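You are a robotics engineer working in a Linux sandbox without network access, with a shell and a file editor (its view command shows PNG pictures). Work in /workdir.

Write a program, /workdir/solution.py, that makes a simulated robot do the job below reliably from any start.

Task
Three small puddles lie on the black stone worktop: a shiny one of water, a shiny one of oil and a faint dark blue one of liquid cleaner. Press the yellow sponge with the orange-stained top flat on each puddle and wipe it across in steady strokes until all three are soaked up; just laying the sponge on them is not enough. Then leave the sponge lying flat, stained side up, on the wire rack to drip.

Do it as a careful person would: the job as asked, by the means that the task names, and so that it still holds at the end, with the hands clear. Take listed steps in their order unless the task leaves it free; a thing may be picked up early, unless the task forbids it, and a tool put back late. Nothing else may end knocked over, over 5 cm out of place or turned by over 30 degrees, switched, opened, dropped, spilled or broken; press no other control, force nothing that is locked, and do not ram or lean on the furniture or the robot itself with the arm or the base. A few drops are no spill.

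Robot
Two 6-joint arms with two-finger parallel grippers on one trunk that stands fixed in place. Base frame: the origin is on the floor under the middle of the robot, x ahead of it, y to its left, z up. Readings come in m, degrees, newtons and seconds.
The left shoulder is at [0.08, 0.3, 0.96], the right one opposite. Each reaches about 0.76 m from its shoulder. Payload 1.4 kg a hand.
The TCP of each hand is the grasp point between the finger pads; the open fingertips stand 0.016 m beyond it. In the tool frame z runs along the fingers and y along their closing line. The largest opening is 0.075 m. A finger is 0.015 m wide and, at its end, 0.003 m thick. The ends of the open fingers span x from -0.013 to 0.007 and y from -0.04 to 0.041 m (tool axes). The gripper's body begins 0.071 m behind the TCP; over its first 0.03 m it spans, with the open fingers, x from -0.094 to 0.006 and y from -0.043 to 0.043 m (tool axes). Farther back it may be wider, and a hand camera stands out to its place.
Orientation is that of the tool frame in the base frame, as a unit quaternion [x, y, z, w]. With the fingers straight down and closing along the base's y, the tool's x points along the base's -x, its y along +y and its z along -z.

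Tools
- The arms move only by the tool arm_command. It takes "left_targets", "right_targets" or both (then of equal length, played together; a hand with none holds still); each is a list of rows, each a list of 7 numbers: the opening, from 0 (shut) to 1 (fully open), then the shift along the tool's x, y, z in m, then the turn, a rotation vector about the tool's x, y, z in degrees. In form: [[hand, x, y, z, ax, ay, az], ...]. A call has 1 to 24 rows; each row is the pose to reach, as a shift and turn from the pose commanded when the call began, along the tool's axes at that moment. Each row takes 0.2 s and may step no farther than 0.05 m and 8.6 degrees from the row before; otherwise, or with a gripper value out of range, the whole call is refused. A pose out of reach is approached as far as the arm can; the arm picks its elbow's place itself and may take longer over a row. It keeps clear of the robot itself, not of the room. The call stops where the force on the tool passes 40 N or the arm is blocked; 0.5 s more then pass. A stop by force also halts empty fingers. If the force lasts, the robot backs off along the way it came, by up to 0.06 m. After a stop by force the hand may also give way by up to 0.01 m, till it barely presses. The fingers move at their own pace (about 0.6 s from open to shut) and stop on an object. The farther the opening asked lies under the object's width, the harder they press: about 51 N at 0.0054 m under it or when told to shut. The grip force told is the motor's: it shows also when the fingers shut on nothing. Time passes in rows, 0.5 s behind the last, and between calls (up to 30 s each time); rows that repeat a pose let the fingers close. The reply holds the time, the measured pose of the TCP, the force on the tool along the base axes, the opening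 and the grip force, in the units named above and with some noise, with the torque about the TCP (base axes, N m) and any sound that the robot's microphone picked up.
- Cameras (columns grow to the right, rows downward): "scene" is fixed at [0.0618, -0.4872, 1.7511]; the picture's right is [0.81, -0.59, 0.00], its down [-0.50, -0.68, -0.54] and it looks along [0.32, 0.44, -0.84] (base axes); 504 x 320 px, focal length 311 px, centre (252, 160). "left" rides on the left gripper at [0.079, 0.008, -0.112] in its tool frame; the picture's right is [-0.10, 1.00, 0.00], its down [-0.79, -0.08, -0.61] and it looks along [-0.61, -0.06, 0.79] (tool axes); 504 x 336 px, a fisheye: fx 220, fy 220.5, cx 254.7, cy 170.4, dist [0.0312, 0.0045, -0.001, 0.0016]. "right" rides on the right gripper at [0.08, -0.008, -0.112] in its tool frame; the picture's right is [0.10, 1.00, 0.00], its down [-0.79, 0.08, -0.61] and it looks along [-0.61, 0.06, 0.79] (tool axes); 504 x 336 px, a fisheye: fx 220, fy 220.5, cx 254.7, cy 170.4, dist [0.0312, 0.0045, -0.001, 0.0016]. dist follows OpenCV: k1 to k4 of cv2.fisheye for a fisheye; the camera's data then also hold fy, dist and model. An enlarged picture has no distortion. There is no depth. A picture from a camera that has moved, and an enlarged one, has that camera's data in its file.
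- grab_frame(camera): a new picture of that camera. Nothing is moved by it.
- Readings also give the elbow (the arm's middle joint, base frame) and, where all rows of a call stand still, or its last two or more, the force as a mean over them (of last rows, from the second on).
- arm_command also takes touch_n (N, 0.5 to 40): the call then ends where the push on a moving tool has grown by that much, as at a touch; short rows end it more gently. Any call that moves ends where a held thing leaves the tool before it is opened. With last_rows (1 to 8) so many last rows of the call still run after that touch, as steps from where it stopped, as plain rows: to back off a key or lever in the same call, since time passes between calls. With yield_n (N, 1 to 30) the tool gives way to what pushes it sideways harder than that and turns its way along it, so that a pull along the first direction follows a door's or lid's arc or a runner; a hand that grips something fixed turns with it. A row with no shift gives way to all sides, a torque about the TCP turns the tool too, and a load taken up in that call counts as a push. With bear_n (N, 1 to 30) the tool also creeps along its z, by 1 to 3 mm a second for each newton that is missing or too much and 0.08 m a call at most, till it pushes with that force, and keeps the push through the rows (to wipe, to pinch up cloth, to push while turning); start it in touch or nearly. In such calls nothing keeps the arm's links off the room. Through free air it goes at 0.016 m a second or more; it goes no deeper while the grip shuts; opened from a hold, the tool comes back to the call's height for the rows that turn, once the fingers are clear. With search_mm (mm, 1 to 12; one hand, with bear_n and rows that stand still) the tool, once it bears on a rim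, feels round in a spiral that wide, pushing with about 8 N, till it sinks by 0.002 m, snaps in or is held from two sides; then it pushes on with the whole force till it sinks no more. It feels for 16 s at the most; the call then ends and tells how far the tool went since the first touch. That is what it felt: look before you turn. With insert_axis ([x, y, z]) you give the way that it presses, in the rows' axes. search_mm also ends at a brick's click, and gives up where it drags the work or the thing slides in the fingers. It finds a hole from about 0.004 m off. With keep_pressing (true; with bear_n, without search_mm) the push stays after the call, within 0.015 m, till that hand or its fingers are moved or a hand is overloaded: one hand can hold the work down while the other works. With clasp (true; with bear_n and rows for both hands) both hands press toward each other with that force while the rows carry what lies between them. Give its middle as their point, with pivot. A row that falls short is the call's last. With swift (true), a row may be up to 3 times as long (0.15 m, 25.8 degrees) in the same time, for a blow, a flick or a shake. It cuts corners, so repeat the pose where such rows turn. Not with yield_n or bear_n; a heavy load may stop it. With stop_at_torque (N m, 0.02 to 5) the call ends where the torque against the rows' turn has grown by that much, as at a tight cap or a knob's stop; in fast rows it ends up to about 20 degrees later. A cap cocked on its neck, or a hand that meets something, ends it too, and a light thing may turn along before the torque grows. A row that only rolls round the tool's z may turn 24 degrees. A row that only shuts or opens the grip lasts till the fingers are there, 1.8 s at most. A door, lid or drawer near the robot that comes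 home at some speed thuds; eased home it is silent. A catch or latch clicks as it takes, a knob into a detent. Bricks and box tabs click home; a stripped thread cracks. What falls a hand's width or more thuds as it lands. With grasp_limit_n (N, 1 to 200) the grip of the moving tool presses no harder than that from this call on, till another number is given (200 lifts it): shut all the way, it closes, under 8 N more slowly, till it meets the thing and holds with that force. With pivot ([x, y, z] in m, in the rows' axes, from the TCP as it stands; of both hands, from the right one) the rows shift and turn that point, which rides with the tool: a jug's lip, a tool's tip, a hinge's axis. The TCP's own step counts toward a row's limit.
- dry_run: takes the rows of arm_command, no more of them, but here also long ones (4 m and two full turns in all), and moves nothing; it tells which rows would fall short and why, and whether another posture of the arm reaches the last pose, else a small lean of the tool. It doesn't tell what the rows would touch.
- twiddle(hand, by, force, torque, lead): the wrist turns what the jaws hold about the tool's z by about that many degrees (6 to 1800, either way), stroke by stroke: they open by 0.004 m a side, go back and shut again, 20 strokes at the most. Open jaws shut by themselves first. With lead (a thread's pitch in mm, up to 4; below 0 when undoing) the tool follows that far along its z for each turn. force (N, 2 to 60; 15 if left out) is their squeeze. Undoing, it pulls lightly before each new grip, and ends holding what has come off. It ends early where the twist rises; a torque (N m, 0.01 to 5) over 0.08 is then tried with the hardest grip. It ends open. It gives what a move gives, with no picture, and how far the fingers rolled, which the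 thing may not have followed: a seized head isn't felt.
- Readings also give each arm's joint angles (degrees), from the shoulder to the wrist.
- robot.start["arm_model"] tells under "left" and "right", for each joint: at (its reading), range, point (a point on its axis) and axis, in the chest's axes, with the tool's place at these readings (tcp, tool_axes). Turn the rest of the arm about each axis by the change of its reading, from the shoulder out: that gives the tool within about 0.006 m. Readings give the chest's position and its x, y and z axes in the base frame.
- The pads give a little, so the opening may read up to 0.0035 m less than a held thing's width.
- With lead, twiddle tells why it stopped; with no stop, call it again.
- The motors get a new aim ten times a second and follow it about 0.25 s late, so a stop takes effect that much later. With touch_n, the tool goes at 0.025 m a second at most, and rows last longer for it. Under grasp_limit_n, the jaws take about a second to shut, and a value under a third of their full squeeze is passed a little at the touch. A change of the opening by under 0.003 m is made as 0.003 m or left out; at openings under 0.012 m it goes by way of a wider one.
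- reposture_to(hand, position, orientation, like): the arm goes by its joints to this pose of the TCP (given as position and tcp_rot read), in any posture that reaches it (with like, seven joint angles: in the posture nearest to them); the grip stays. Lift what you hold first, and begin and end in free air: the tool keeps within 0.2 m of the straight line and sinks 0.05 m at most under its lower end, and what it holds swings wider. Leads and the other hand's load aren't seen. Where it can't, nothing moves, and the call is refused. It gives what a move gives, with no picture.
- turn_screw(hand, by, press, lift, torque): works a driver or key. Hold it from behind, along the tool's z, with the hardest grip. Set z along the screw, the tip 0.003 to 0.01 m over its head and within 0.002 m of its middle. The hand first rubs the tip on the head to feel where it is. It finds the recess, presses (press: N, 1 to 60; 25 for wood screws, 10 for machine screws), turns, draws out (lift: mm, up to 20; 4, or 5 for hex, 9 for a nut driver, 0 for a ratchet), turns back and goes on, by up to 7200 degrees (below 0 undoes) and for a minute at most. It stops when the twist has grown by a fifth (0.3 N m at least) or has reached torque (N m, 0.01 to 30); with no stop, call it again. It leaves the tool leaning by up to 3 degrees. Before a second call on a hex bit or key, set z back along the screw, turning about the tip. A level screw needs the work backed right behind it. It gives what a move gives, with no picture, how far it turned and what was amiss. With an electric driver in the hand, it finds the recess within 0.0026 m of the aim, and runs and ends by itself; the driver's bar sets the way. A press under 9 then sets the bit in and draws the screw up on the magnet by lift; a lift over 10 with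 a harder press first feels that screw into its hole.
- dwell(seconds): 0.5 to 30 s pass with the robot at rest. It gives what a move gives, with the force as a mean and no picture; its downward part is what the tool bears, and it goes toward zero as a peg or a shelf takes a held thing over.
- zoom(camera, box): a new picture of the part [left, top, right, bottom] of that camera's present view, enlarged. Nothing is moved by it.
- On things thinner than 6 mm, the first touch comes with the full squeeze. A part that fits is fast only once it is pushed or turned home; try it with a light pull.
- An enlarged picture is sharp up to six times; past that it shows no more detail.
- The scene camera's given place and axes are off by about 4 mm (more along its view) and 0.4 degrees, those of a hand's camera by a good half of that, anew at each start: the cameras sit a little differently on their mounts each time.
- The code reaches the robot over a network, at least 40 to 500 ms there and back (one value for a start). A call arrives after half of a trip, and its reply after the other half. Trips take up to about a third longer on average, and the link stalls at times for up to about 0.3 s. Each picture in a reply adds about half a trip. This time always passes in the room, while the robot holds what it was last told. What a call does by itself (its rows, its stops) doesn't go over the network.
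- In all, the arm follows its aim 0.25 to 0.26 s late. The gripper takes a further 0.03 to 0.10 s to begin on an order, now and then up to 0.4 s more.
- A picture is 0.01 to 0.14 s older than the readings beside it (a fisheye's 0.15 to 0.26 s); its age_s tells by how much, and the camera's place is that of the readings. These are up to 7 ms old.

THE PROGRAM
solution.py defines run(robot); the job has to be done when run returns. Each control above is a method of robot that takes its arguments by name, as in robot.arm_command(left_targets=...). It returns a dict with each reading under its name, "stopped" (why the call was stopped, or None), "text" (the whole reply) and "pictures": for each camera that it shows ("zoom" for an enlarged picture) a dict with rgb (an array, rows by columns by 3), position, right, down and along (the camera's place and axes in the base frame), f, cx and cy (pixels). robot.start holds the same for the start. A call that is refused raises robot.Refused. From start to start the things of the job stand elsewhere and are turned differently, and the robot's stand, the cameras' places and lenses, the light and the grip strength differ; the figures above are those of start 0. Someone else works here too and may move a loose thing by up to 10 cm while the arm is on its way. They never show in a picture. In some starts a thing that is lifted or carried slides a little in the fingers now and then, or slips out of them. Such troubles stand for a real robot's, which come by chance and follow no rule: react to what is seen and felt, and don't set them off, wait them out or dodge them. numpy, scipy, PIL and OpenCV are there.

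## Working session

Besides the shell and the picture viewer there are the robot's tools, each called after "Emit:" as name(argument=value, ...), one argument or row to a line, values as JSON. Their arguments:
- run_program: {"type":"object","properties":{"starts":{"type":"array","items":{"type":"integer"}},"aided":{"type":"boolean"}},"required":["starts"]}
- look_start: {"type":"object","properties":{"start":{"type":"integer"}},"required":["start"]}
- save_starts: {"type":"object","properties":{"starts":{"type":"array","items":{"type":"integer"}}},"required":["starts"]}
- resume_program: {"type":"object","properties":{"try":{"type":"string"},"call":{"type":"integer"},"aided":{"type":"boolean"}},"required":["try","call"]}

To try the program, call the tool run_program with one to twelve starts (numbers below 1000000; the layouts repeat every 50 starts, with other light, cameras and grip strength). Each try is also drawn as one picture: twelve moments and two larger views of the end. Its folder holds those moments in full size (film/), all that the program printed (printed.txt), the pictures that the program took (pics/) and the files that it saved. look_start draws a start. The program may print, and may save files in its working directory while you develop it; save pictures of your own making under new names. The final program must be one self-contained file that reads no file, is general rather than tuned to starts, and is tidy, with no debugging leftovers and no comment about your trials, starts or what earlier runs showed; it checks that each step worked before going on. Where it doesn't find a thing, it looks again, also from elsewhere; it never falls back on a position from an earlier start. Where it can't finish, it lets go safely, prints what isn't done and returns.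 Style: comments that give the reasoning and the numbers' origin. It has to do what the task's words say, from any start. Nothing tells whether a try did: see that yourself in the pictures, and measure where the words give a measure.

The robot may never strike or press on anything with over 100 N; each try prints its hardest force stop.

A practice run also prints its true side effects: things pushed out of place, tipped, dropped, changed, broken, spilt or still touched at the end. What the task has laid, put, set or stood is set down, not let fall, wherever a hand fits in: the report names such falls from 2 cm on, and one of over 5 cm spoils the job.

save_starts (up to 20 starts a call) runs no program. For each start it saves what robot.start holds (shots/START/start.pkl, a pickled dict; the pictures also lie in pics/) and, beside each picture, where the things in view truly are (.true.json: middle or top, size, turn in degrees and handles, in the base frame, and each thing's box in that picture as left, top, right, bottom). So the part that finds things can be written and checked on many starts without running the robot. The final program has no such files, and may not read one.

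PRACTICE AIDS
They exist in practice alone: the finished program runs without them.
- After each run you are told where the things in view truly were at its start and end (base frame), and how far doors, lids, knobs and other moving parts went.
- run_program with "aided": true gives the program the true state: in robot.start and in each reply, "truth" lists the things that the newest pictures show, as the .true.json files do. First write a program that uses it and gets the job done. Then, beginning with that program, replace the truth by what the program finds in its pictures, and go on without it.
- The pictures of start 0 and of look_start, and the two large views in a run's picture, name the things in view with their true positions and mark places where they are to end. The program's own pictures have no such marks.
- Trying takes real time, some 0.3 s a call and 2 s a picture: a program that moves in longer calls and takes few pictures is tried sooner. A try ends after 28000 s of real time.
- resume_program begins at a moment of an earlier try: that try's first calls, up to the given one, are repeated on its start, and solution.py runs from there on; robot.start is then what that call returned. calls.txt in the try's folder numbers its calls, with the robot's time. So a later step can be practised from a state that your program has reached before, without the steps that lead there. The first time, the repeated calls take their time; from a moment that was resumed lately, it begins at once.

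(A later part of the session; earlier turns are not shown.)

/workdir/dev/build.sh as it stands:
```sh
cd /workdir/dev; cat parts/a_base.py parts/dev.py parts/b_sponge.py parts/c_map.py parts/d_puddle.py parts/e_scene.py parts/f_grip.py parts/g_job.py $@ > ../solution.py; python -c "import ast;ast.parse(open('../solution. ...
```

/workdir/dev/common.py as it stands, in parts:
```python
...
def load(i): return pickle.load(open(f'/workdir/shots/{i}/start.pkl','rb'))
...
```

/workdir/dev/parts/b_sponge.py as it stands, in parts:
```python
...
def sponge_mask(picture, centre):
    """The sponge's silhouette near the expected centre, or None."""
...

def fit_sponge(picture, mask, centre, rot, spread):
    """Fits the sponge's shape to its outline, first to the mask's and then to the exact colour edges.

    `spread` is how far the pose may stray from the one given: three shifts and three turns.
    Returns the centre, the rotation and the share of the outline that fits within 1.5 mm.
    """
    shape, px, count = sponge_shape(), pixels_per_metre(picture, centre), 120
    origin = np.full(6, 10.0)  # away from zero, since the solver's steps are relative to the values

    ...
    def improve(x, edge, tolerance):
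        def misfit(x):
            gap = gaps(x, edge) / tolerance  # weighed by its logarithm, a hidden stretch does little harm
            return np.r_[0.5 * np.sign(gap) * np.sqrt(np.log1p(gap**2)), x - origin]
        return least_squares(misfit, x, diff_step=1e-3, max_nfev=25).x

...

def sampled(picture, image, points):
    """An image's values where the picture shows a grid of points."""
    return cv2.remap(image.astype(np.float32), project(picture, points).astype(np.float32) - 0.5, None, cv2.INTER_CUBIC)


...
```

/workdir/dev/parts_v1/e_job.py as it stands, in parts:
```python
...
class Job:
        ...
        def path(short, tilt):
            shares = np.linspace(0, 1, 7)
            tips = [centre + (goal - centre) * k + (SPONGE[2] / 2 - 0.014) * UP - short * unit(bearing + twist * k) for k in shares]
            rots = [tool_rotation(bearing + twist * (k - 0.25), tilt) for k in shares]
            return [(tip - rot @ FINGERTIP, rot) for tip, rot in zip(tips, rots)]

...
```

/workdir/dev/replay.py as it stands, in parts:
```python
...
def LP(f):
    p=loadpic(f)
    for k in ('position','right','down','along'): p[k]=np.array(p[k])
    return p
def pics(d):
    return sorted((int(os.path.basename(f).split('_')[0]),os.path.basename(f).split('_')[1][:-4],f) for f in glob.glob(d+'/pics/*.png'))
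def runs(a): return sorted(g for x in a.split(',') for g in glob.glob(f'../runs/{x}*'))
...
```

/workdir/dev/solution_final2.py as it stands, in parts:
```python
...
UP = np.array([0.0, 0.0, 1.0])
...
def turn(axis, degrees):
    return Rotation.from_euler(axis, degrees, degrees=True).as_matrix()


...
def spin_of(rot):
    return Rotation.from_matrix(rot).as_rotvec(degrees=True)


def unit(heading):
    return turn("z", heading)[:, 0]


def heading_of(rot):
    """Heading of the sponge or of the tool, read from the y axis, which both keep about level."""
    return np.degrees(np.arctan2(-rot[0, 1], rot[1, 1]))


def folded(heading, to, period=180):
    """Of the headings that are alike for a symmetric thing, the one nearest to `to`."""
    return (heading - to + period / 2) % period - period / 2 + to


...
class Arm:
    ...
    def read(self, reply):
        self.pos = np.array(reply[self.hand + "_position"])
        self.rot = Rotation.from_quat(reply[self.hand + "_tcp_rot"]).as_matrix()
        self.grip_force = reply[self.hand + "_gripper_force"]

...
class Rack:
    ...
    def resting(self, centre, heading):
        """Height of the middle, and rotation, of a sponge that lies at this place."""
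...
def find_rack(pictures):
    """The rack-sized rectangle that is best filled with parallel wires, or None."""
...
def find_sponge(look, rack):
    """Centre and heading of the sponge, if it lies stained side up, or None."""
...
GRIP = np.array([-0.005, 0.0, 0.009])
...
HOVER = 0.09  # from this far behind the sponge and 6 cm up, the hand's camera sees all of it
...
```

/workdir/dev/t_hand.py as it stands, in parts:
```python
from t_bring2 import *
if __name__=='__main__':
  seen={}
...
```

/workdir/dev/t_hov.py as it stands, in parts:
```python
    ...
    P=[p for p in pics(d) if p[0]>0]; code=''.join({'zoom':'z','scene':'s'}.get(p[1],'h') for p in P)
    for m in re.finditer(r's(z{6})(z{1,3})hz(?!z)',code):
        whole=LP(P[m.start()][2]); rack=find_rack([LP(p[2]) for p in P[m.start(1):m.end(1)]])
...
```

View /workdir/view/a.png

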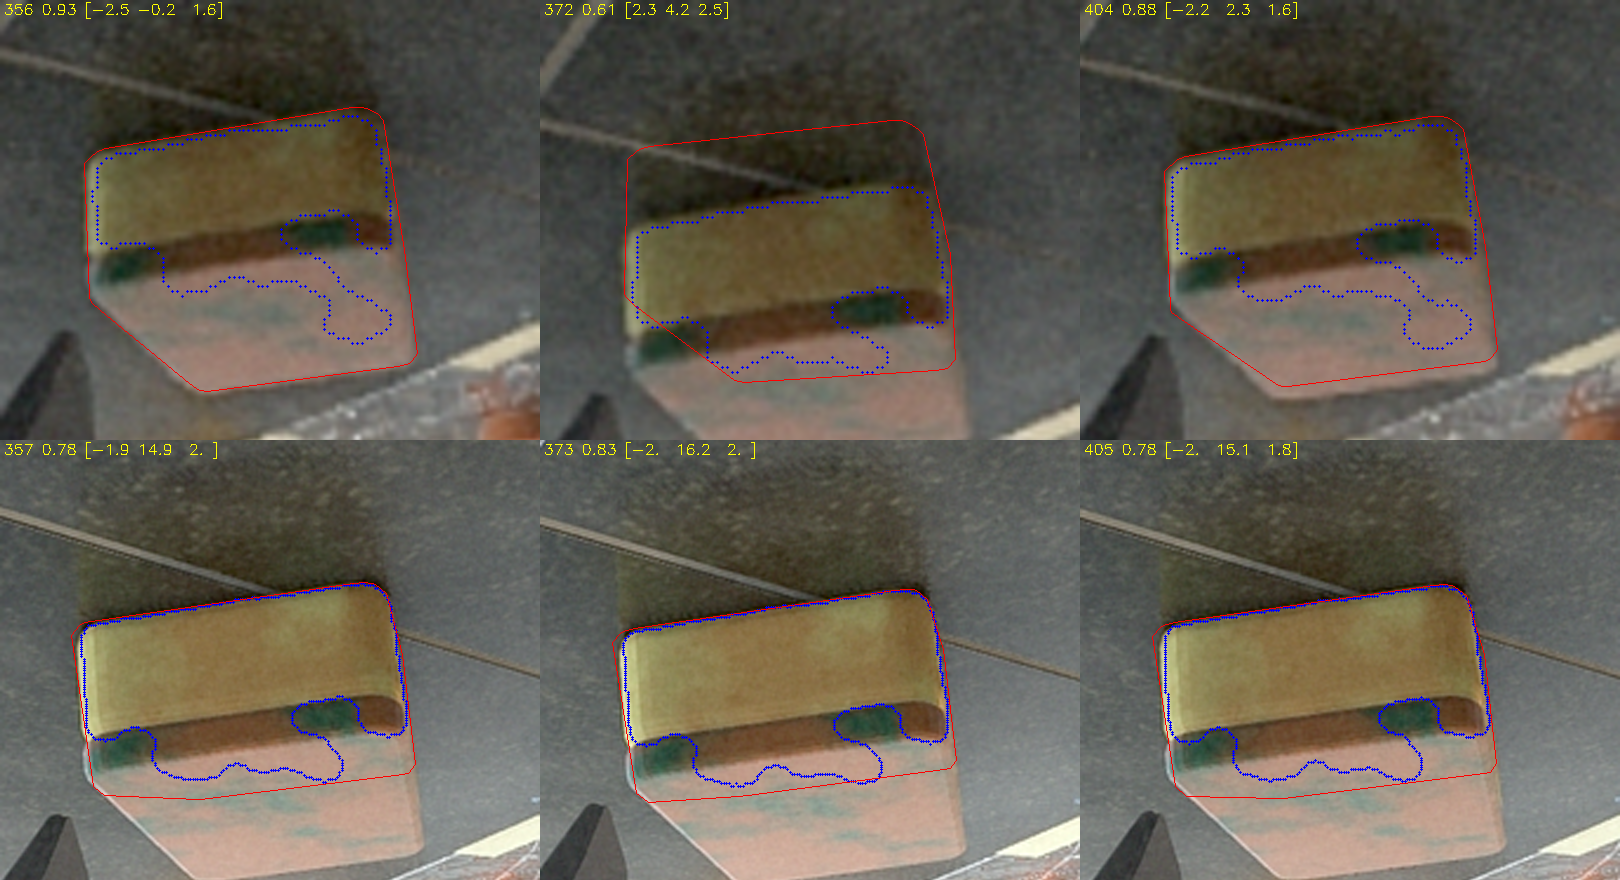

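```bash
cd /workdir/dev; cat > mk_hov.py <<'E'
from replay import *
def tool(p,s):
    M=np.array([[-0.10*s,1.0,0.0],[-0.79,-0.08*s,-0.61],[-0.61,-0.06*s,0.79]]).T
    u,_,vt=np.linalg.svd(np.c_[p['right'],p['down'],p['along']]@M.T); R=u@vt
    return p['position']-R@[0.079,0.008*s,-0.112],R
out=[]
for d in runs('028,029,032,034,036,037,038,044,049,059,060,061,062'):
    P=[p for p in pics(d) if p[0]>0]; code=''.join({'zoom':'z','scene':'s'}.get(p[1],'h') for p in P)
    for m in re.finditer(r'hz(?!z)',code):
        hand=P[m.start()][1]; f,g=P[m.start()][2],P[m.start()+1][2]
        pos,rot=tool(LP(f),1 if hand=='left' else -1); hd=heading_of(rot); axes=turn('z',hd); centre=pos+HOVER*unit(hd)-0.06*UP-axes@GRIP
        kind='sight' if code[:m.start()].rstrip('s').endswith('z') else 'release'
        out.append(dict(f=f,g=g,c=centre,a=axes,kind=kind,hand=hand))
pickle.dump(out,open('hov.pkl','wb')); import collections; print(collections.Counter((o['kind'],o['hand']) for o in out))
E
python mk_hov.py
cat > t_hov3.py <<'E'
from replay import *
from multiprocessing import Pool
cv2.setNumThreads(1)
SRC=open('parts/b_sponge.py').read(); FS=SRC[SRC.index('def fit_sponge'):SRC.index('def sampled')]
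def variant(*subs):
    s=FS
    for a,b in subs: assert a in s,a; s=s.replace(a,b)
    g=dict(globals()); exec(s,g); return g['fit_sponge']
exec(open('hov_variants.py').read())
def degrade(p,k):
    if not k: return p
    return {**p,'rgb':np.clip(p['rgb']*np.array([1-0.07*k,1,1+0.07*k])*(1-0.08*k)+10*k,0,255).astype(np.uint8)}
def work(o):
    res={}
    P=[LP(o['f']),LP(o['g'])]
    for k in KS:
        Q=[degrade(p,k) for p in P]; M=[sponge_mask(p,o['c']) for p in Q]
        for name,(fs,spread) in V.items():
            res[name,k]=[fs(p,m,o['c'],o['a'],spread) if m is not None else (o['c'],o['a'],0) for p,m in zip(Q,M)]
    return res
if __name__=='__main__':
    D=pickle.load(open('hov.pkl','rb'))[::int(sys.argv[1])]
    with Pool(2) as pool: R=pool.map(work,D,4)
    old=pickle.load(open('hovres.pkl','rb')) if os.path.exists('hovres.pkl') else {}
    for o,r in zip(D,R): old.setdefault(o['f'],{}).update(r)
    pickle.dump(old,open('hovres.pkl','wb'))
E
cat > hov_variants.py <<'E'
S=[0.02,0.02,0.015,4,4,8]; KS=(0,1)
HULL=("    x = improve(origin, edge[::1 + len(edge) // count], 0.004)",
"""    edge = edge[::1 + len(edge) // count]
    hull = cv2.convexHull(edge.astype(np.float32))
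    edge = edge[[cv2.pointPolygonTest(hull, point, True) < 0.0015 * px for point in edge]]
    x = improve(origin, edge, 0.004)""")
V={'old':(variant(),S),'hull':(variant(HULL),S),'tight':(variant(),[0.02,0.02,0.015,4,2,8])}
E
export OMP_NUM_THREADS=1 OPENBLAS_NUM_THREADS=1; time python t_hov3.py 1
```

```text
Counter({('sight', 'right'): 310, ('sight', 'left'): 143, ('release', 'right'): 102, ('release', 'left'): 50})
real	3m9.829s
user	6m7.672s
sys	0m4.332s
```

```bash
cd /workdir/dev; cat > t_hov4.py <<'E'
from replay import *
D=pickle.load(open('hov.pkl','rb')); R=pickle.load(open('hovres.pkl','rb'))
keys=sorted({k for r in R.values() for k in r},key=lambda k:(k[1],k[0]))
def best(f): return max(f,key=lambda x:x[2])
def seam(c,a): return c+a@[-0.047,0,0.008]
rows={k:[] for k in keys}
for o in D:
    r=R.get(o['f'])
    if not r: continue
    c0,a0,s0=best(r['old',0]); p0=spin_of(o['a'].T@a0)
    if s0<0.8 or abs(p0[1])>7:
        c0,a0,s0=best(r['hull',0]); p0=spin_of(o['a'].T@a0)
        if s0<0.8 or abs(p0[1])>7: c0=None
    for k in keys:
        if k not in r: continue
        c,a,s=best(r[k]); t=spin_of(o['a'].T@a)
        err=np.nan if c0 is None else np.linalg.norm(c-c0); ang=np.nan if c0 is None else np.abs(spin_of(a0.T@a)).max()
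        rows[k].append((o['kind']=='sight',s,t[1],err,ang,o['f']))
for k in keys:
    A=np.array([x[:5] for x in rows[k]],float); S=A[A[:,0]==1]; L=A[A[:,0]==0]
    print(k,'sight n',len(S),'share<.7',(S[:,1]<0.7).sum(),'<.8',(S[:,1]<0.8).sum(),'| passed: pitch>8',((np.abs(S[:,2])>8)&(S[:,1]>=0.7)).sum(),'err>5mm',((S[:,3]>0.005)&(S[:,1]>=0.7)).sum(),'ang>4',((S[:,4]>4)&(S[:,1]>=0.7)).sum(),'| release <.6',(L[:,1]<0.6).sum(),'<.7',(L[:,1]<0.7).sum(),'of',len(L))
if len(sys.argv)>1:
    k=(sys.argv[1],float(sys.argv[2]))
    for x in rows[k]:
        if x[1]<0.75 or abs(x[2])>7 or x[3]>0.005 or x[4]>4: print(x[5][8:],np.round(x[:5],3))
E
python t_hov4.py old 0; python t_hov4.py hull 0 | tail -n +7
```

```text
('hull', 0) sight n 453 share<.7 28 <.8 28 | passed: pitch>8 0 err>5mm 4 ang>4 5 | release <.6 0 <.7 0 of 152
('old', 0) sight n 453 share<.7 24 <.8 24 | passed: pitch>8 4 err>5mm 6 ang>4 6 | release <.6 0 <.7 0 of 152
('tight', 0) sight n 453 share<.7 22 <.8 22 | passed: pitch>8 0 err>5mm 4 ang>4 5 | release <.6 0 <.7 0 of 152
('hull', 1) sight n 453 share<.7 37 <.8 41 | passed: pitch>8 9 err>5mm 25 ang>4 35 | release <.6 0 <.7 2 of 152
('old', 1) sight n 453 share<.7 36 <.8 51 | passed: pitch>8 40 err>5mm 50 ang>4 85 | release <.6 0 <.7 1 of 152
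('tight', 1) sight n 453 share<.7 42 <.8 49 | passed: pitch>8 0 err>5mm 8 ang>4 10 | release <.6 1 <.7 1 of 152
028_start40/pics/020_right.png [ 1.     0.533 10.534    nan    nan]
028_start40/pics/038_right.png [ 1.     0.55  12.037    nan    nan]
029_start109/pics/427_right.png [ 1.     0.592 -5.104    nan    nan]
029_start45/pics/330_left.png [1.    0.692 5.329 0.022 6.32 ]
029_start45/pics/365_left.png [ 1.  0.  0. nan nan]
029_start45/pics/398_left.png [ 1.  0.  0. nan nan]
029_start45/pics/431_left.png [ 1.  0.  0. nan nan]
029_start45/pics/463_left.png [ 1.  0.  0. nan nan]
029_start45/pics/495_left.png [ 1.  0.  0. nan nan]
029_start45/pics/527_left.png [ 1.  0.  0. nan nan]
029_start45/pics/559_left.png [ 1.  0.  0. nan nan]
029_start45/pics/591_left.png [ 1.  0.  0. nan nan]
029_start45/pics/623_left.png [ 1.  0.  0. nan nan]
029_start45/pics/655_left.png [ 1.  0.  0. nan nan]
029_start45/pics/687_left.png [ 1.  0.  0. nan nan]
029_start45/pics/719_left.png [ 1.  0.  0. nan nan]
029_start45/pics/751_left.png [ 1.  0.  0. nan nan]
029_start45/pics/783_left.png [ 1.  0.  0. nan nan]
029_start45/pics/815_left.png [ 1.  0.  0. nan nan]
032_start305/pics/389_right.png [1.000e+00 8.080e-01 7.873e+00 6.000e-03 8.439e+00]
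032_start330/pics/035_right.png [1.    0.55  3.032   nan   nan]
032_start330/pics/052_right.png [ 1.     0.525 -1.199    nan    nan]
032_start340/pics/036_right.png [1.    0.575 1.739   nan   nan]
032_start348/pics/373_right.png [1.000e+00 8.500e-01 9.597e+00 6.000e-03 8.732e+00]
032_start348/pics/390_right.png [1.000e+00 8.670e-01 9.532e+00 6.000e-03 9.041e+00]
034_start305/pics/368_right.png [1.000e+00 8.670e-01 7.963e+00 6.000e-03 8.540e+00]
049_start428/pics/035_right.png [ 1.     0.517 -0.202    nan    nan]
059_start478/pics/035_right.png [1.    0.492 4.083   nan   nan]
060_start515/pics/458_left.png [0.    0.792 7.337   nan   nan]
061_start600/pics/354_left.png [1.000e+00 8.580e-01 8.041e+00 5.000e-03 8.238e+00]
062_start618/pics/408_left.png [0.000e+00 7.830e-01 9.511e+00 4.000e-03 7.015e+00]
062_start623/pics/372_left.png [1.0000e+00 8.7500e-01 1.6643e+01 1.4000e-02 1.7575e+01]
028_start16/pics/021_right.png [1.0000e+00 5.2500e-01 4.9200e-01 1.5000e-02 2.1367e+01]
028_start16/pics/040_right.png [ 1.     0.542  4.474  0.02  13.652]
028_start40/pics/020_right.png [ 1.     0.508 11.339    nan    nan]
028_start40/pics/038_right.png [ 1.     0.608 10.521    nan    nan]
029_start109/pics/427_right.png [ 1.     0.658 -7.923    nan    nan]
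029_start45/pics/365_left.png [ 1.  0.  0. nan nan]
029_start45/pics/398_left.png [ 1.  0.  0. nan nan]
029_start45/pics/431_left.png [ 1.  0.  0. nan nan]
029_start45/pics/463_left.png [ 1.  0.  0. nan nan]
029_start45/pics/495_left.png [ 1.  0.  0. nan nan]
029_start45/pics/527_left.png [ 1.  0.  0. nan nan]
029_start45/pics/559_left.png [ 1.  0.  0. nan nan]
029_start45/pics/591_left.png [ 1.  0.  0. nan nan]
029_start45/pics/623_left.png [ 1.  0.  0. nan nan]
029_start45/pics/655_left.png [ 1.  0.  0. nan nan]
029_start45/pics/687_left.png [ 1.  0.  0. nan nan]
029_start45/pics/719_left.png [ 1.  0.  0. nan nan]
029_start45/pics/751_left.png [ 1.  0.  0. nan nan]
029_start45/pics/783_left.png [ 1.  0.  0. nan nan]
029_start45/pics/815_left.png [ 1.  0.  0. nan nan]
032_start305/pics/375_right.png [ 1.000e+00  9.420e-01 -3.250e-01  4.000e-03  6.556e+00]
032_start316/pics/037_right.png [1.0000e+00 4.3300e-01 2.6930e+00 1.5000e-02 3.3695e+01]
032_start330/pics/035_right.png [1.    0.525 5.365   nan   nan]
032_start330/pics/052_right.png [1.    0.483 5.903   nan   nan]
032_start340/pics/036_right.png [1.    0.558 4.767   nan   nan]
049_start400/pics/354_right.png [ 1.000e+00  1.000e+00 -1.985e+00  6.000e-03  8.889e+00]
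049_start400/pics/372_right.png [ 1.000e+00  1.000e+00 -1.721e+00  5.000e-03  8.620e+00]
049_start428/pics/035_right.png [ 1.     0.492 -0.411    nan    nan]
059_start456/pics/037_right.png [1.0000e+00 4.5000e-01 3.6820e+00 2.3000e-02 3.6725e+01]
059_start478/pics/035_right.png [1.    0.483 5.783   nan   nan]
059_start478/pics/447_right.png [ 0.     0.725 -4.087    nan    nan]
060_start508/pics/416_left.png [ 0.000e+00  8.000e-01 -5.480e-01  2.000e-03  6.705e+00]
060_start515/pics/458_left.png [0.    0.758 7.129   nan   nan]
060_start529/pics/359_right.png [  1.      0.675 -10.313   0.018  17.473]
061_start600/pics/400_left.png [ 0.000e+00  9.250e-01 -3.320e-01  2.000e-03  6.216e+00]
062_start615/pics/422_left.png [ 1.000e+00  1.000e+00 -2.303e+00  6.000e-03  8.551e+00]
062_start615/pics/437_left.png [ 1.000e+00  9.920e-01 -2.161e+00  5.000e-03  8.156e+00]
```

```bash
cd /workdir/dev; cat > fix_hov.py <<'E'
# replace the guessed expected pose by the survey's where the fit was poor, and drop the run with a toppled sponge
from replay import *
D=pickle.load(open('hov.pkl','rb')); R=pickle.load(open('hovres.pkl','rb')); out=[]
for o in D:
    if '029_start45' in o['f']: continue
    r=R[o['f']]; bad=min(max(x[2] for x in r[k,0]) for k in ('old','hull','tight'))<0.8
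    if bad and o['kind']=='sight':
        d=os.path.dirname(os.path.dirname(o['f'])); P=[p for p in pics(d) if p[0]>0]; i=[p[2] for p in P].index(o['f'])
        code=''.join({'zoom':'z','scene':'s'}.get(p[1],'h') for p in P[:i]); m=list(re.finditer(r's(z{6})(z{1,3})',code))[-1]
        whole=LP(P[m.start()][2]); rack=find_rack([LP(p[2]) for p in P[m.start(1):m.end(1)]])
        class L:
            def __init__(s): s.whole=whole; s.z=[LP(p[2]) for p in P[m.start(2):m.end(2)]]
            def close_up(s,c,h): return [s.z.pop(0)] if s.z else []
        sp=find_sponge(L(),rack)
        if not sp: print('drop',o['f']); continue
        hd=folded(sp[1],heading_of(o['a'])); print(o['f'],(sp[0]-o['c']).round(3),round(hd-heading_of(o['a'])))
        o['c'],o['a']=sp[0],rack.resting(sp[0],hd)[1]
    out.append(o)
pickle.dump(out,open('hov.pkl','wb'))
A=np.array([spin_of(o['a'].T@max(R[o['f']]['old',0],key=lambda x:x[2])[1]) for o in out if max(x[2] for x in R[o['f']]['old',0])>0.93])
print(len(A),np.percentile(A,[0,1,5,50,95,99,100],axis=0).round(1).T)
E
python fix_hov.py; rm hovres.pkl
cat > hov_variants.py <<'E'
S=[0.02,0.02,0.015,4,4,8]; KS=(0,1)
HULL=("    x = improve(origin, edge[::1 + len(edge) // count], 0.004)",
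"""    edge = edge[::1 + len(edge) // count]
    hull = cv2.convexHull(edge.astype(np.float32))
    edge = edge[[cv2.pointPolygonTest(hull, point, True) < 0.0015 * px for point in edge]]
    x = improve(origin, edge, 0.004)""")
T=[0.02,0.02,0.015,4,2,8]
V={'old':(variant(),S),'hull':(variant(HULL),S),'tight':(variant(),T),'tighthull':(variant(HULL),T),'tight1.5':(variant(),[0.02,0.02,0.015,4,1.5,8])}
E
export OMP_NUM_THREADS=1 OPENBLAS_NUM_THREADS=1; time python t_hov3.py 1; python t_hov4.py tighthull 1
```

```text
('hull', 0) sight n 453 share<.7 28 <.8 28 | passed: pitch>8 0 err>5mm 4 ang>4 5 | release <.6 0 <.7 0 of 152
('old', 0) sight n 453 share<.7 24 <.8 24 | passed: pitch>8 4 err>5mm 6 ang>4 6 | release <.6 0 <.7 0 of 152
('tight', 0) sight n 453 share<.7 22 <.8 22 | passed: pitch>8 0 err>5mm 4 ang>4 5 | release <.6 0 <.7 0 of 152
('tight1.5', 0) sight n 453 share<.7 21 <.8 21 | passed: pitch>8 0 err>5mm 5 ang>4 5 | release <.6 0 <.7 0 of 152
('tighthull', 0) sight n 453 share<.7 26 <.8 27 | passed: pitch>8 0 err>5mm 4 ang>4 5 | release <.6 0 <.7 0 of 152
('hull', 1) sight n 453 share<.7 37 <.8 41 | passed: pitch>8 9 err>5mm 25 ang>4 35 | release <.6 0 <.7 2 of 152
('old', 1) sight n 453 share<.7 36 <.8 51 | passed: pitch>8 40 err>5mm 50 ang>4 85 | release <.6 0 <.7 1 of 152
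('tight', 1) sight n 453 share<.7 42 <.8 49 | passed: pitch>8 0 err>5mm 8 ang>4 10 | release <.6 1 <.7 1 of 152
('tight1.5', 1) sight n 453 share<.7 40 <.8 48 | passed: pitch>8 1 err>5mm 8 ang>4 9 | release <.6 1 <.7 1 of 152
('tighthull', 1) sight n 453 share<.7 38 <.8 42 | passed: pitch>8 0 err>5mm 6 ang>4 7 | release <.6 0 <.7 2 of 152
028_start117/pics/018_left.png [ 1.     0.575 -0.848  0.032 21.307]
028_start40/pics/020_right.png [1.    0.708 3.348   nan   nan]
028_start40/pics/038_right.png [ 1.     0.583 -1.039    nan    nan]
029_start109/pics/427_right.png [ 1.     0.567 -3.648    nan    nan]
029_start27/pics/227_left.png [ 1.000e+00  7.920e-01 -1.145e+00  2.000e-03  6.135e+00]
029_start45/pics/263_left.png [ 1.000e+00  9.420e-01 -2.012e+00  3.000e-03  4.267e+00]
029_start45/pics/330_left.png [1.    0.683 2.684 0.018 6.122]
029_start45/pics/365_left.png [ 1.  0.  0. nan nan]
029_start45/pics/398_left.png [ 1.  0.  0. nan nan]
029_start45/pics/431_left.png [ 1.  0.  0. nan nan]
029_start45/pics/463_left.png [ 1.  0.  0. nan nan]
029_start45/pics/495_left.png [ 1.  0.  0. nan nan]
029_start45/pics/527_left.png [ 1.  0.  0. nan nan]
029_start45/pics/559_left.png [ 1.  0.  0. nan nan]
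029_start45/pics/591_left.png [ 1.  0.  0. nan nan]
029_start45/pics/623_left.png [ 1.  0.  0. nan nan]
029_start45/pics/655_left.png [ 1.  0.  0. nan nan]
029_start45/pics/687_left.png [ 1.  0.  0. nan nan]
029_start45/pics/719_left.png [ 1.  0.  0. nan nan]
029_start45/pics/751_left.png [ 1.  0.  0. nan nan]
029_start45/pics/783_left.png [ 1.  0.  0. nan nan]
029_start45/pics/815_left.png [ 1.  0.  0. nan nan]
032_start305/pics/375_right.png [ 1.000e+00  9.670e-01 -1.220e-01  4.000e-03  6.353e+00]
032_start316/pics/037_right.png [ 1.0000e+00  5.2500e-01 -4.0100e-01  3.2000e-02  4.8105e+01]
032_start317/pics/031_left.png [ 1.     0.517 -0.792  0.04  32.107]
032_start317/pics/046_left.png [ 1.     0.517  4.441  0.035 25.133]
032_start330/pics/035_right.png [1.    0.417 1.753   nan   nan]
032_start330/pics/052_right.png [1.    0.492 4.667   nan   nan]
032_start330/pics/074_right.png [ 1.0000e+00  4.9200e-01 -2.8000e-02  1.1000e-02  1.4316e+01]
032_start340/pics/036_right.png [1.    0.508 3.45    nan   nan]
034_start317/pics/031_left.png [ 1.     0.533  7.136  0.036 29.303]
034_start317/pics/046_left.png [ 1.     0.467  4.231  0.033 24.975]
037_start317/pics/035_left.png [ 1.     0.558  4.167  0.037 32.016]
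037_start317/pics/054_left.png [ 1.     0.533  4.543  0.034 26.013]
044_start317/pics/033_left.png [ 1.     0.583  6.778  0.035 29.521]
044_start317/pics/050_left.png [ 1.     0.467  4.468  0.036 30.999]
049_start400/pics/354_right.png [ 1.000e+00  9.670e-01 -1.746e+00  6.000e-03  8.647e+00]
049_start400/pics/372_right.png [ 1.000e+00  9.750e-01 -1.358e+00  5.000e-03  8.254e+00]
049_start417/pics/037_left.png [ 1.     0.55  -0.432  0.035 26.039]
049_start428/pics/035_right.png [ 1.     0.517 -3.807    nan    nan]
059_start412/pics/416_right.png [ 0.     0.933 -4.285  0.019  2.04 ]
059_start456/pics/037_right.png [ 1.000e+00  5.000e-01 -1.196e+00  8.000e-03  2.743e+01]
059_start457/pics/433_right.png [0.    0.65  4.269 0.008 4.992]
059_start478/pics/035_right.png [1.    0.383 2.566   nan   nan]
059_start478/pics/447_right.png [ 0.     0.692 -4.402    nan    nan]
060_start508/pics/416_left.png [0.000e+00 9.330e-01 2.613e+00 5.000e-03 7.700e+00]
060_start515/pics/399_left.png [ 1.000e+00  9.330e-01 -2.062e+00  6.000e-03  8.142e+00]
060_start515/pics/414_left.png [1.    0.725 1.171 0.029 3.899]
060_start535/pics/377_left.png [1.    0.65  0.054 0.033 4.3  ]
061_start600/pics/400_left.png [ 0.000e+00  9.000e-01 -3.280e-01  2.000e-03  6.523e+00]
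062_start615/pics/422_left.png [ 1.000e+00  9.080e-01 -2.072e+00  6.000e-03  8.323e+00]
062_start615/pics/437_left.png [1.    0.75  2.961 0.028 2.983]
062_start615/pics/488_left.png [ 0.000e+00  8.250e-01 -2.896e+00  1.000e-03  5.873e+00]
062_start616/pics/034_right.png [ 1.     0.567  2.827  0.016 12.724]Traceback (most recent call last):
  File "/workdir/dev/fix_hov.py", line 9, in <module>
    code=''.join({'zoom':'z','scene':'s'}.get(p[1],'h') for p in P[:i]); m=list(re.finditer(r's(z{6})(z{1,3})',code))[-1]
                                                                           ~~~~~~~~~~~~~~~~~~~~~~~~~~~~~~~~~~~~~~~~~~^^^^
IndexError: list index out of range

real	5m51.981s
user	11m14.219s
sys	0m4.530s
```

```bash
cd /workdir/dev; sed -i "s/if '029_start45' in o\['f'\]: continue/if '029_start' in o['f'] or '028_start' in o['f']: continue/; s/bad=min(max(x\[2\] for x in r\[k,0\]) for k in ('old','hull','tight'))<0.8/bad=min(max(x[2] for x in v) for v in r.values())<0.8/; s/o\['c'\],o\['a'\]=sp\[0\],rack.resting(sp\[0\],hd)\[1\]/o['c'],o['a']=sp[0],rack.resting(sp[0],hd)[1]; o['new']=1/" fix_hov.py; export OMP_NUM_THREADS=1 OPENBLAS_NUM_THREADS=1; python fix_hov.py; sed -i "s/D=pickle.load(open('hov.pkl','rb'))\[::int(sys.argv\[1\])\]/D=[o for o in pickle.load(open('hov.pkl','rb')) if sys.argv[1]=='1' or o.get('new')]/" t_hov3.py; python t_hov3.py new; python t_hov4.py tight 1
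```

```text
../runs/032_start305/pics/104_right.png [0.005 0.003 0.001] 0
../runs/032_start316/pics/037_right.png [-0.004 -0.006 -0.02 ] 43
../runs/032_start317/pics/031_left.png [-0.002  0.01  -0.021] -35
../runs/032_start317/pics/046_left.png [-0.005  0.011 -0.021] -35
../runs/032_start317/pics/173_right.png [ 0.003  0.004 -0.003] 0
../runs/032_start317/pics/189_right.png [ 0.002  0.004 -0.001] 0
../runs/032_start317/pics/238_right.png [ 0.002  0.004 -0.003] 0
../runs/032_start330/pics/035_right.png [-0.008 -0.011 -0.023] 58
../runs/032_start330/pics/052_right.png [-0.009 -0.009 -0.021] 58
../runs/032_start330/pics/074_right.png [-0.005 -0.008 -0.019] 40
../runs/032_start330/pics/345_right.png [ 0.002 -0.003 -0.002] 0
../runs/032_start340/pics/036_right.png [-0.007 -0.01  -0.02 ] 42
../runs/034_start317/pics/031_left.png [-0.002  0.01  -0.021] -35
../runs/034_start317/pics/046_left.png [-0.007  0.011 -0.021] -35
('hull', 0) sight n 453 share<.7 28 <.8 28 | passed: pitch>8 0 err>5mm 4 ang>4 5 | release <.6 0 <.7 0 of 152
('old', 0) sight n 453 share<.7 24 <.8 24 | passed: pitch>8 4 err>5mm 6 ang>4 6 | release <.6 0 <.7 0 of 152
('tight', 0) sight n 453 share<.7 22 <.8 22 | passed: pitch>8 0 err>5mm 4 ang>4 5 | release <.6 0 <.7 0 of 152
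('tight1.5', 0) sight n 453 share<.7 21 <.8 21 | passed: pitch>8 0 err>5mm 5 ang>4 5 | release <.6 0 <.7 0 of 152
('tighthull', 0) sight n 453 share<.7 26 <.8 27 | passed: pitch>8 0 err>5mm 4 ang>4 5 | release <.6 0 <.7 0 of 152
('hull', 1) sight n 453 share<.7 37 <.8 41 | passed: pitch>8 9 err>5mm 25 ang>4 35 | release <.6 0 <.7 2 of 152
('old', 1) sight n 453 share<.7 36 <.8 51 | passed: pitch>8 40 err>5mm 50 ang>4 85 | release <.6 0 <.7 1 of 152
('tight', 1) sight n 453 share<.7 42 <.8 49 | passed: pitch>8 0 err>5mm 8 ang>4 10 | release <.6 1 <.7 1 of 152
('tight1.5', 1) sight n 453 share<.7 40 <.8 48 | passed: pitch>8 1 err>5mm 8 ang>4 9 | release <.6 1 <.7 1 of 152
('tighthull', 1) sight n 453 share<.7 38 <.8 42 | passed: pitch>8 0 err>5mm 6 ang>4 7 | release <.6 0 <.7 2 of 152
028_start40/pics/020_right.png [1.    0.55  1.185   nan   nan]
029_start109/pics/427_right.png [ 1.     0.6   -4.401    nan    nan]
029_start27/pics/227_left.png [ 1.000e+00  6.000e-01 -3.950e-01  5.000e-03  9.501e+00]
029_start45/pics/330_left.png [1.    0.667 2.707 0.018 5.754]
029_start45/pics/365_left.png [ 1.  0.  0. nan nan]
029_start45/pics/398_left.png [ 1.  0.  0. nan nan]
029_start45/pics/431_left.png [ 1.  0.  0. nan nan]
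029_start45/pics/463_left.png [ 1.  0.  0. nan nan]
029_start45/pics/495_left.png [ 1.  0.  0. nan nan]
029_start45/pics/527_left.png [ 1.  0.  0. nan nan]
029_start45/pics/559_left.png [ 1.  0.  0. nan nan]
029_start45/pics/591_left.png [ 1.  0.  0. nan nan]
029_start45/pics/623_left.png [ 1.  0.  0. nan nan]
029_start45/pics/655_left.png [ 1.  0.  0. nan nan]
029_start45/pics/687_left.png [ 1.  0.  0. nan nan]
029_start45/pics/719_left.png [ 1.  0.  0. nan nan]
029_start45/pics/751_left.png [ 1.  0.  0. nan nan]
029_start45/pics/783_left.png [ 1.  0.  0. nan nan]
029_start45/pics/815_left.png [ 1.  0.  0. nan nan]
032_start305/pics/375_right.png [ 1.000e+00  9.580e-01 -2.170e-01  4.000e-03  6.447e+00]
032_start317/pics/031_left.png [ 1.     0.533  7.452  0.033 26.626]
032_start317/pics/046_left.png [ 1.     0.558  7.596  0.034 27.681]
032_start317/pics/173_right.png [1.000e+00 7.920e-01 4.776e+00 4.000e-03 6.745e+00]
032_start317/pics/189_right.png [1.000e+00 7.750e-01 4.889e+00 4.000e-03 6.857e+00]
032_start330/pics/035_right.png [ 1.     0.508 -0.615    nan    nan]
032_start330/pics/052_right.png [ 1.     0.492 -1.498    nan    nan]
032_start330/pics/074_right.png [ 1.     0.467 -0.138  0.021 19.739]
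032_start330/pics/345_right.png [1.000e+00 8.420e-01 1.880e+00 3.000e-03 5.189e+00]
032_start340/pics/036_right.png [1.    0.542 1.929   nan   nan]
034_start317/pics/031_left.png [ 1.     0.6    7.814  0.035 27.547]
034_start317/pics/046_left.png [ 1.     0.55   7.683  0.032 26.828]
037_start317/pics/035_left.png [ 1.     0.508 -0.616  0.036 30.45 ]
037_start317/pics/054_left.png [ 1.     0.567  7.562  0.032 25.97 ]
044_start307/pics/353_right.png [1.    0.792 1.612 0.035 2.383]
044_start307/pics/464_right.png [1.    0.725 1.596 0.032 2.858]
044_start317/pics/033_left.png [ 1.     0.533  7.597  0.032 26.095]
044_start317/pics/050_left.png [ 1.     0.55   7.462  0.032 25.859]
049_start400/pics/082_right.png [1.000e+00 8.750e-01 4.644e+00 4.000e-03 7.297e+00]
049_start400/pics/354_right.png [ 1.000e+00  9.670e-01 -1.723e+00  6.000e-03  8.624e+00]
049_start400/pics/372_right.png [ 1.000e+00  9.830e-01 -1.348e+00  5.000e-03  8.245e+00]
049_start417/pics/037_left.png [ 1.     0.583 -1.049  0.034 24.247]
049_start419/pics/426_left.png [1.    0.783 3.589 0.047 7.979]
049_start428/pics/035_right.png [1.    0.475 0.065   nan   nan]
059_start412/pics/357_right.png [ 1.     0.692 -1.08   0.025  0.755]
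059_start451/pics/403_left.png [ 1.     0.575 -1.771  0.033  7.013]
059_start456/pics/037_right.png [1.0000e+00 4.0800e-01 2.0080e+00 1.7000e-02 3.8686e+01]
059_start457/pics/433_right.png [0.000e+00 7.330e-01 6.686e+00 4.000e-03 7.365e+00]
059_start478/pics/035_right.png [1.    0.525 1.518   nan   nan]
059_start478/pics/447_right.png [0.    0.583 4.49    nan   nan]
059_start495/pics/403_right.png [0.    0.842 9.83  0.029 5.891]
060_start508/pics/416_left.png [0.000e+00 9.080e-01 2.690e+00 5.000e-03 7.645e+00]
060_start515/pics/399_left.png [1.    0.692 2.457 0.032 4.644]
060_start515/pics/414_left.png [1.    0.767 1.954 0.029 3.871]
060_start535/pics/377_left.png [ 1.     0.675 -0.954  0.034  4.862]
061_start600/pics/400_left.png [ 0.00e+00  8.42e-01 -6.32e-01  2.00e-03  5.70e+00]
061_start605/pics/395_left.png [1.000e+00 8.000e-01 5.172e+00 5.000e-03 6.663e+00]
061_start605/pics/411_left.png [1.000e+00 8.080e-01 6.038e+00 6.000e-03 7.547e+00]
062_start612/pics/303_right.png [ 1.     0.667  0.786  0.028 15.582]
062_start615/pics/422_left.png [1.    0.75  3.222 0.029 2.993]
062_start615/pics/437_left.png [ 1.     0.617 -0.938  0.022  6.918]
062_start615/pics/488_left.png [0.000e+00 7.330e-01 4.297e+00 5.000e-03 5.804e+00]
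062_start616/pics/034_right.png [1.0000e+00 6.1700e-01 6.3780e+00 9.0000e-03 1.4261e+01]Traceback (most recent call last):
  File "/workdir/dev/fix_hov.py", line 9, in <module>
    code=''.join({'zoom':'z','scene':'s'}.get(p[1],'h') for p in P[:i]); m=list(re.finditer(r's(z{6})(z{1,3})',code))[-1]
                                                                           ~~~~~~~~~~~~~~~~~~~~~~~~~~~~~~~~~~~~~~~~~~^^^^
IndexError: list index out of range
```

```bash
cd /workdir/dev; sed -i "s/r's(z{6})(z{1,3})'/r's(z{5,6})(z{1,3})'/" fix_hov.py; export OMP_NUM_THREADS=1 OPENBLAS_NUM_THREADS=1; python fix_hov.py | tail -32 && python t_hov3.py new; python t_hov4.py tighthull 1
```

```text
drop ../runs/038_start307/pics/186_right.png
drop ../runs/038_start307/pics/322_right.png
drop ../runs/044_start307/pics/134_right.png
drop ../runs/044_start307/pics/288_right.png
drop ../runs/044_start307/pics/353_right.png
drop ../runs/044_start307/pics/464_right.png
drop ../runs/044_start317/pics/033_left.png
drop ../runs/044_start317/pics/050_left.png
drop ../runs/044_start317/pics/209_right.png
drop ../runs/044_start317/pics/336_right.png
drop ../runs/049_start412/pics/374_right.png
drop ../runs/049_start417/pics/037_left.png
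drop ../runs/049_start419/pics/426_left.png
drop ../runs/049_start428/pics/035_right.png
drop ../runs/059_start412/pics/357_right.png
drop ../runs/059_start451/pics/403_left.png
drop ../runs/059_start456/pics/037_right.png
drop ../runs/059_start478/pics/035_right.png
../runs/060_start515/pics/399_left.png [ 0.002 -0.002 -0.004] 0
../runs/060_start515/pics/414_left.png [ 0.005 -0.006  0.001] 0
../runs/060_start529/pics/359_right.png [-0.001 -0.001 -0.004] 0
../runs/060_start535/pics/377_left.png [ 0.003 -0.006  0.002] 0
../runs/060_start542/pics/044_right.png [ 0.003  0.003 -0.002] 0
../runs/061_start611/pics/339_right.png [-0.004 -0.001  0.001] 0
../runs/062_start612/pics/303_right.png [-0.001  0.002  0.003] 0
../runs/062_start615/pics/422_left.png [-0.002 -0.004 -0.004] 0
../runs/062_start615/pics/437_left.png [ 0.    -0.005 -0.001] 0
../runs/062_start616/pics/034_right.png [-0.003 -0.008 -0.018] 35
../runs/062_start623/pics/372_left.png [ 0.005 -0.003 -0.002] 0
470 [[ -4.9  -4.3  -3.3   0.6   3.6   4.9   6.5]
 [ -4.3  -4.   -2.2   0.9   3.8   4.7   6.7]
 [-32.7 -31.   -2.6   0.    2.9   5.1   5.4]]
('hull', 0) sight n 370 share<.7 1 <.8 1 | passed: pitch>8 0 err>5mm 4 ang>4 5 | release <.6 0 <.7 0 of 152
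('old', 0) sight n 370 share<.7 0 <.8 0 | passed: pitch>8 4 err>5mm 6 ang>4 6 | release <.6 0 <.7 0 of 152
('tight', 0) sight n 370 share<.7 1 <.8 2 | passed: pitch>8 0 err>5mm 3 ang>4 5 | release <.6 0 <.7 0 of 152
('tight1.5', 0) sight n 370 share<.7 1 <.8 1 | passed: pitch>8 0 err>5mm 4 ang>4 5 | release <.6 0 <.7 0 of 152
('tighthull', 0) sight n 370 share<.7 0 <.8 1 | passed: pitch>8 0 err>5mm 5 ang>4 6 | release <.6 0 <.7 0 of 152
('hull', 1) sight n 370 share<.7 0 <.8 0 | passed: pitch>8 5 err>5mm 17 ang>4 24 | release <.6 0 <.7 2 of 152
('old', 1) sight n 370 share<.7 0 <.8 5 | passed: pitch>8 33 err>5mm 39 ang>4 72 | release <.6 0 <.7 1 of 152
('tight', 1) sight n 370 share<.7 3 <.8 7 | passed: pitch>8 1 err>5mm 9 ang>4 12 | release <.6 1 <.7 1 of 152
('tight1.5', 1) sight n 370 share<.7 4 <.8 8 | passed: pitch>8 1 err>5mm 5 ang>4 8 | release <.6 1 <.7 1 of 152
('tighthull', 1) sight n 370 share<.7 1 <.8 3 | passed: pitch>8 0 err>5mm 6 ang>4 6 | release <.6 0 <.7 2 of 152
032_start305/pics/375_right.png [ 1.000e+00  9.670e-01 -1.220e-01  4.000e-03  6.353e+00]
049_start400/pics/354_right.png [ 1.000e+00  9.670e-01 -1.746e+00  6.000e-03  8.647e+00]
049_start400/pics/372_right.png [ 1.000e+00  9.750e-01 -1.358e+00  5.000e-03  8.254e+00]
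059_start412/pics/416_right.png [ 0.     0.933 -4.285  0.019  2.04 ]
059_start457/pics/433_right.png [0.    0.65  4.269 0.008 4.992]
059_start478/pics/447_right.png [ 0.     0.692 -4.402    nan    nan]
060_start508/pics/416_left.png [0.000e+00 9.330e-01 2.613e+00 5.000e-03 7.700e+00]
060_start515/pics/399_left.png [1.    0.717 3.013 0.031 4.434]
060_start515/pics/414_left.png [1.    0.775 0.87  0.03  5.105]
060_start542/pics/044_right.png [ 1.     0.858 -6.081  0.021  3.756]
061_start600/pics/400_left.png [ 0.000e+00  9.000e-01 -3.280e-01  2.000e-03  6.523e+00]
062_start615/pics/422_left.png [ 1.000e+00  9.330e-01 -2.082e+00  6.000e-03  8.280e+00]
062_start615/pics/437_left.png [1.    0.633 0.441 0.013 5.466]
062_start615/pics/488_left.png [ 0.000e+00  8.250e-01 -2.896e+00  1.000e-03  5.873e+00]
```

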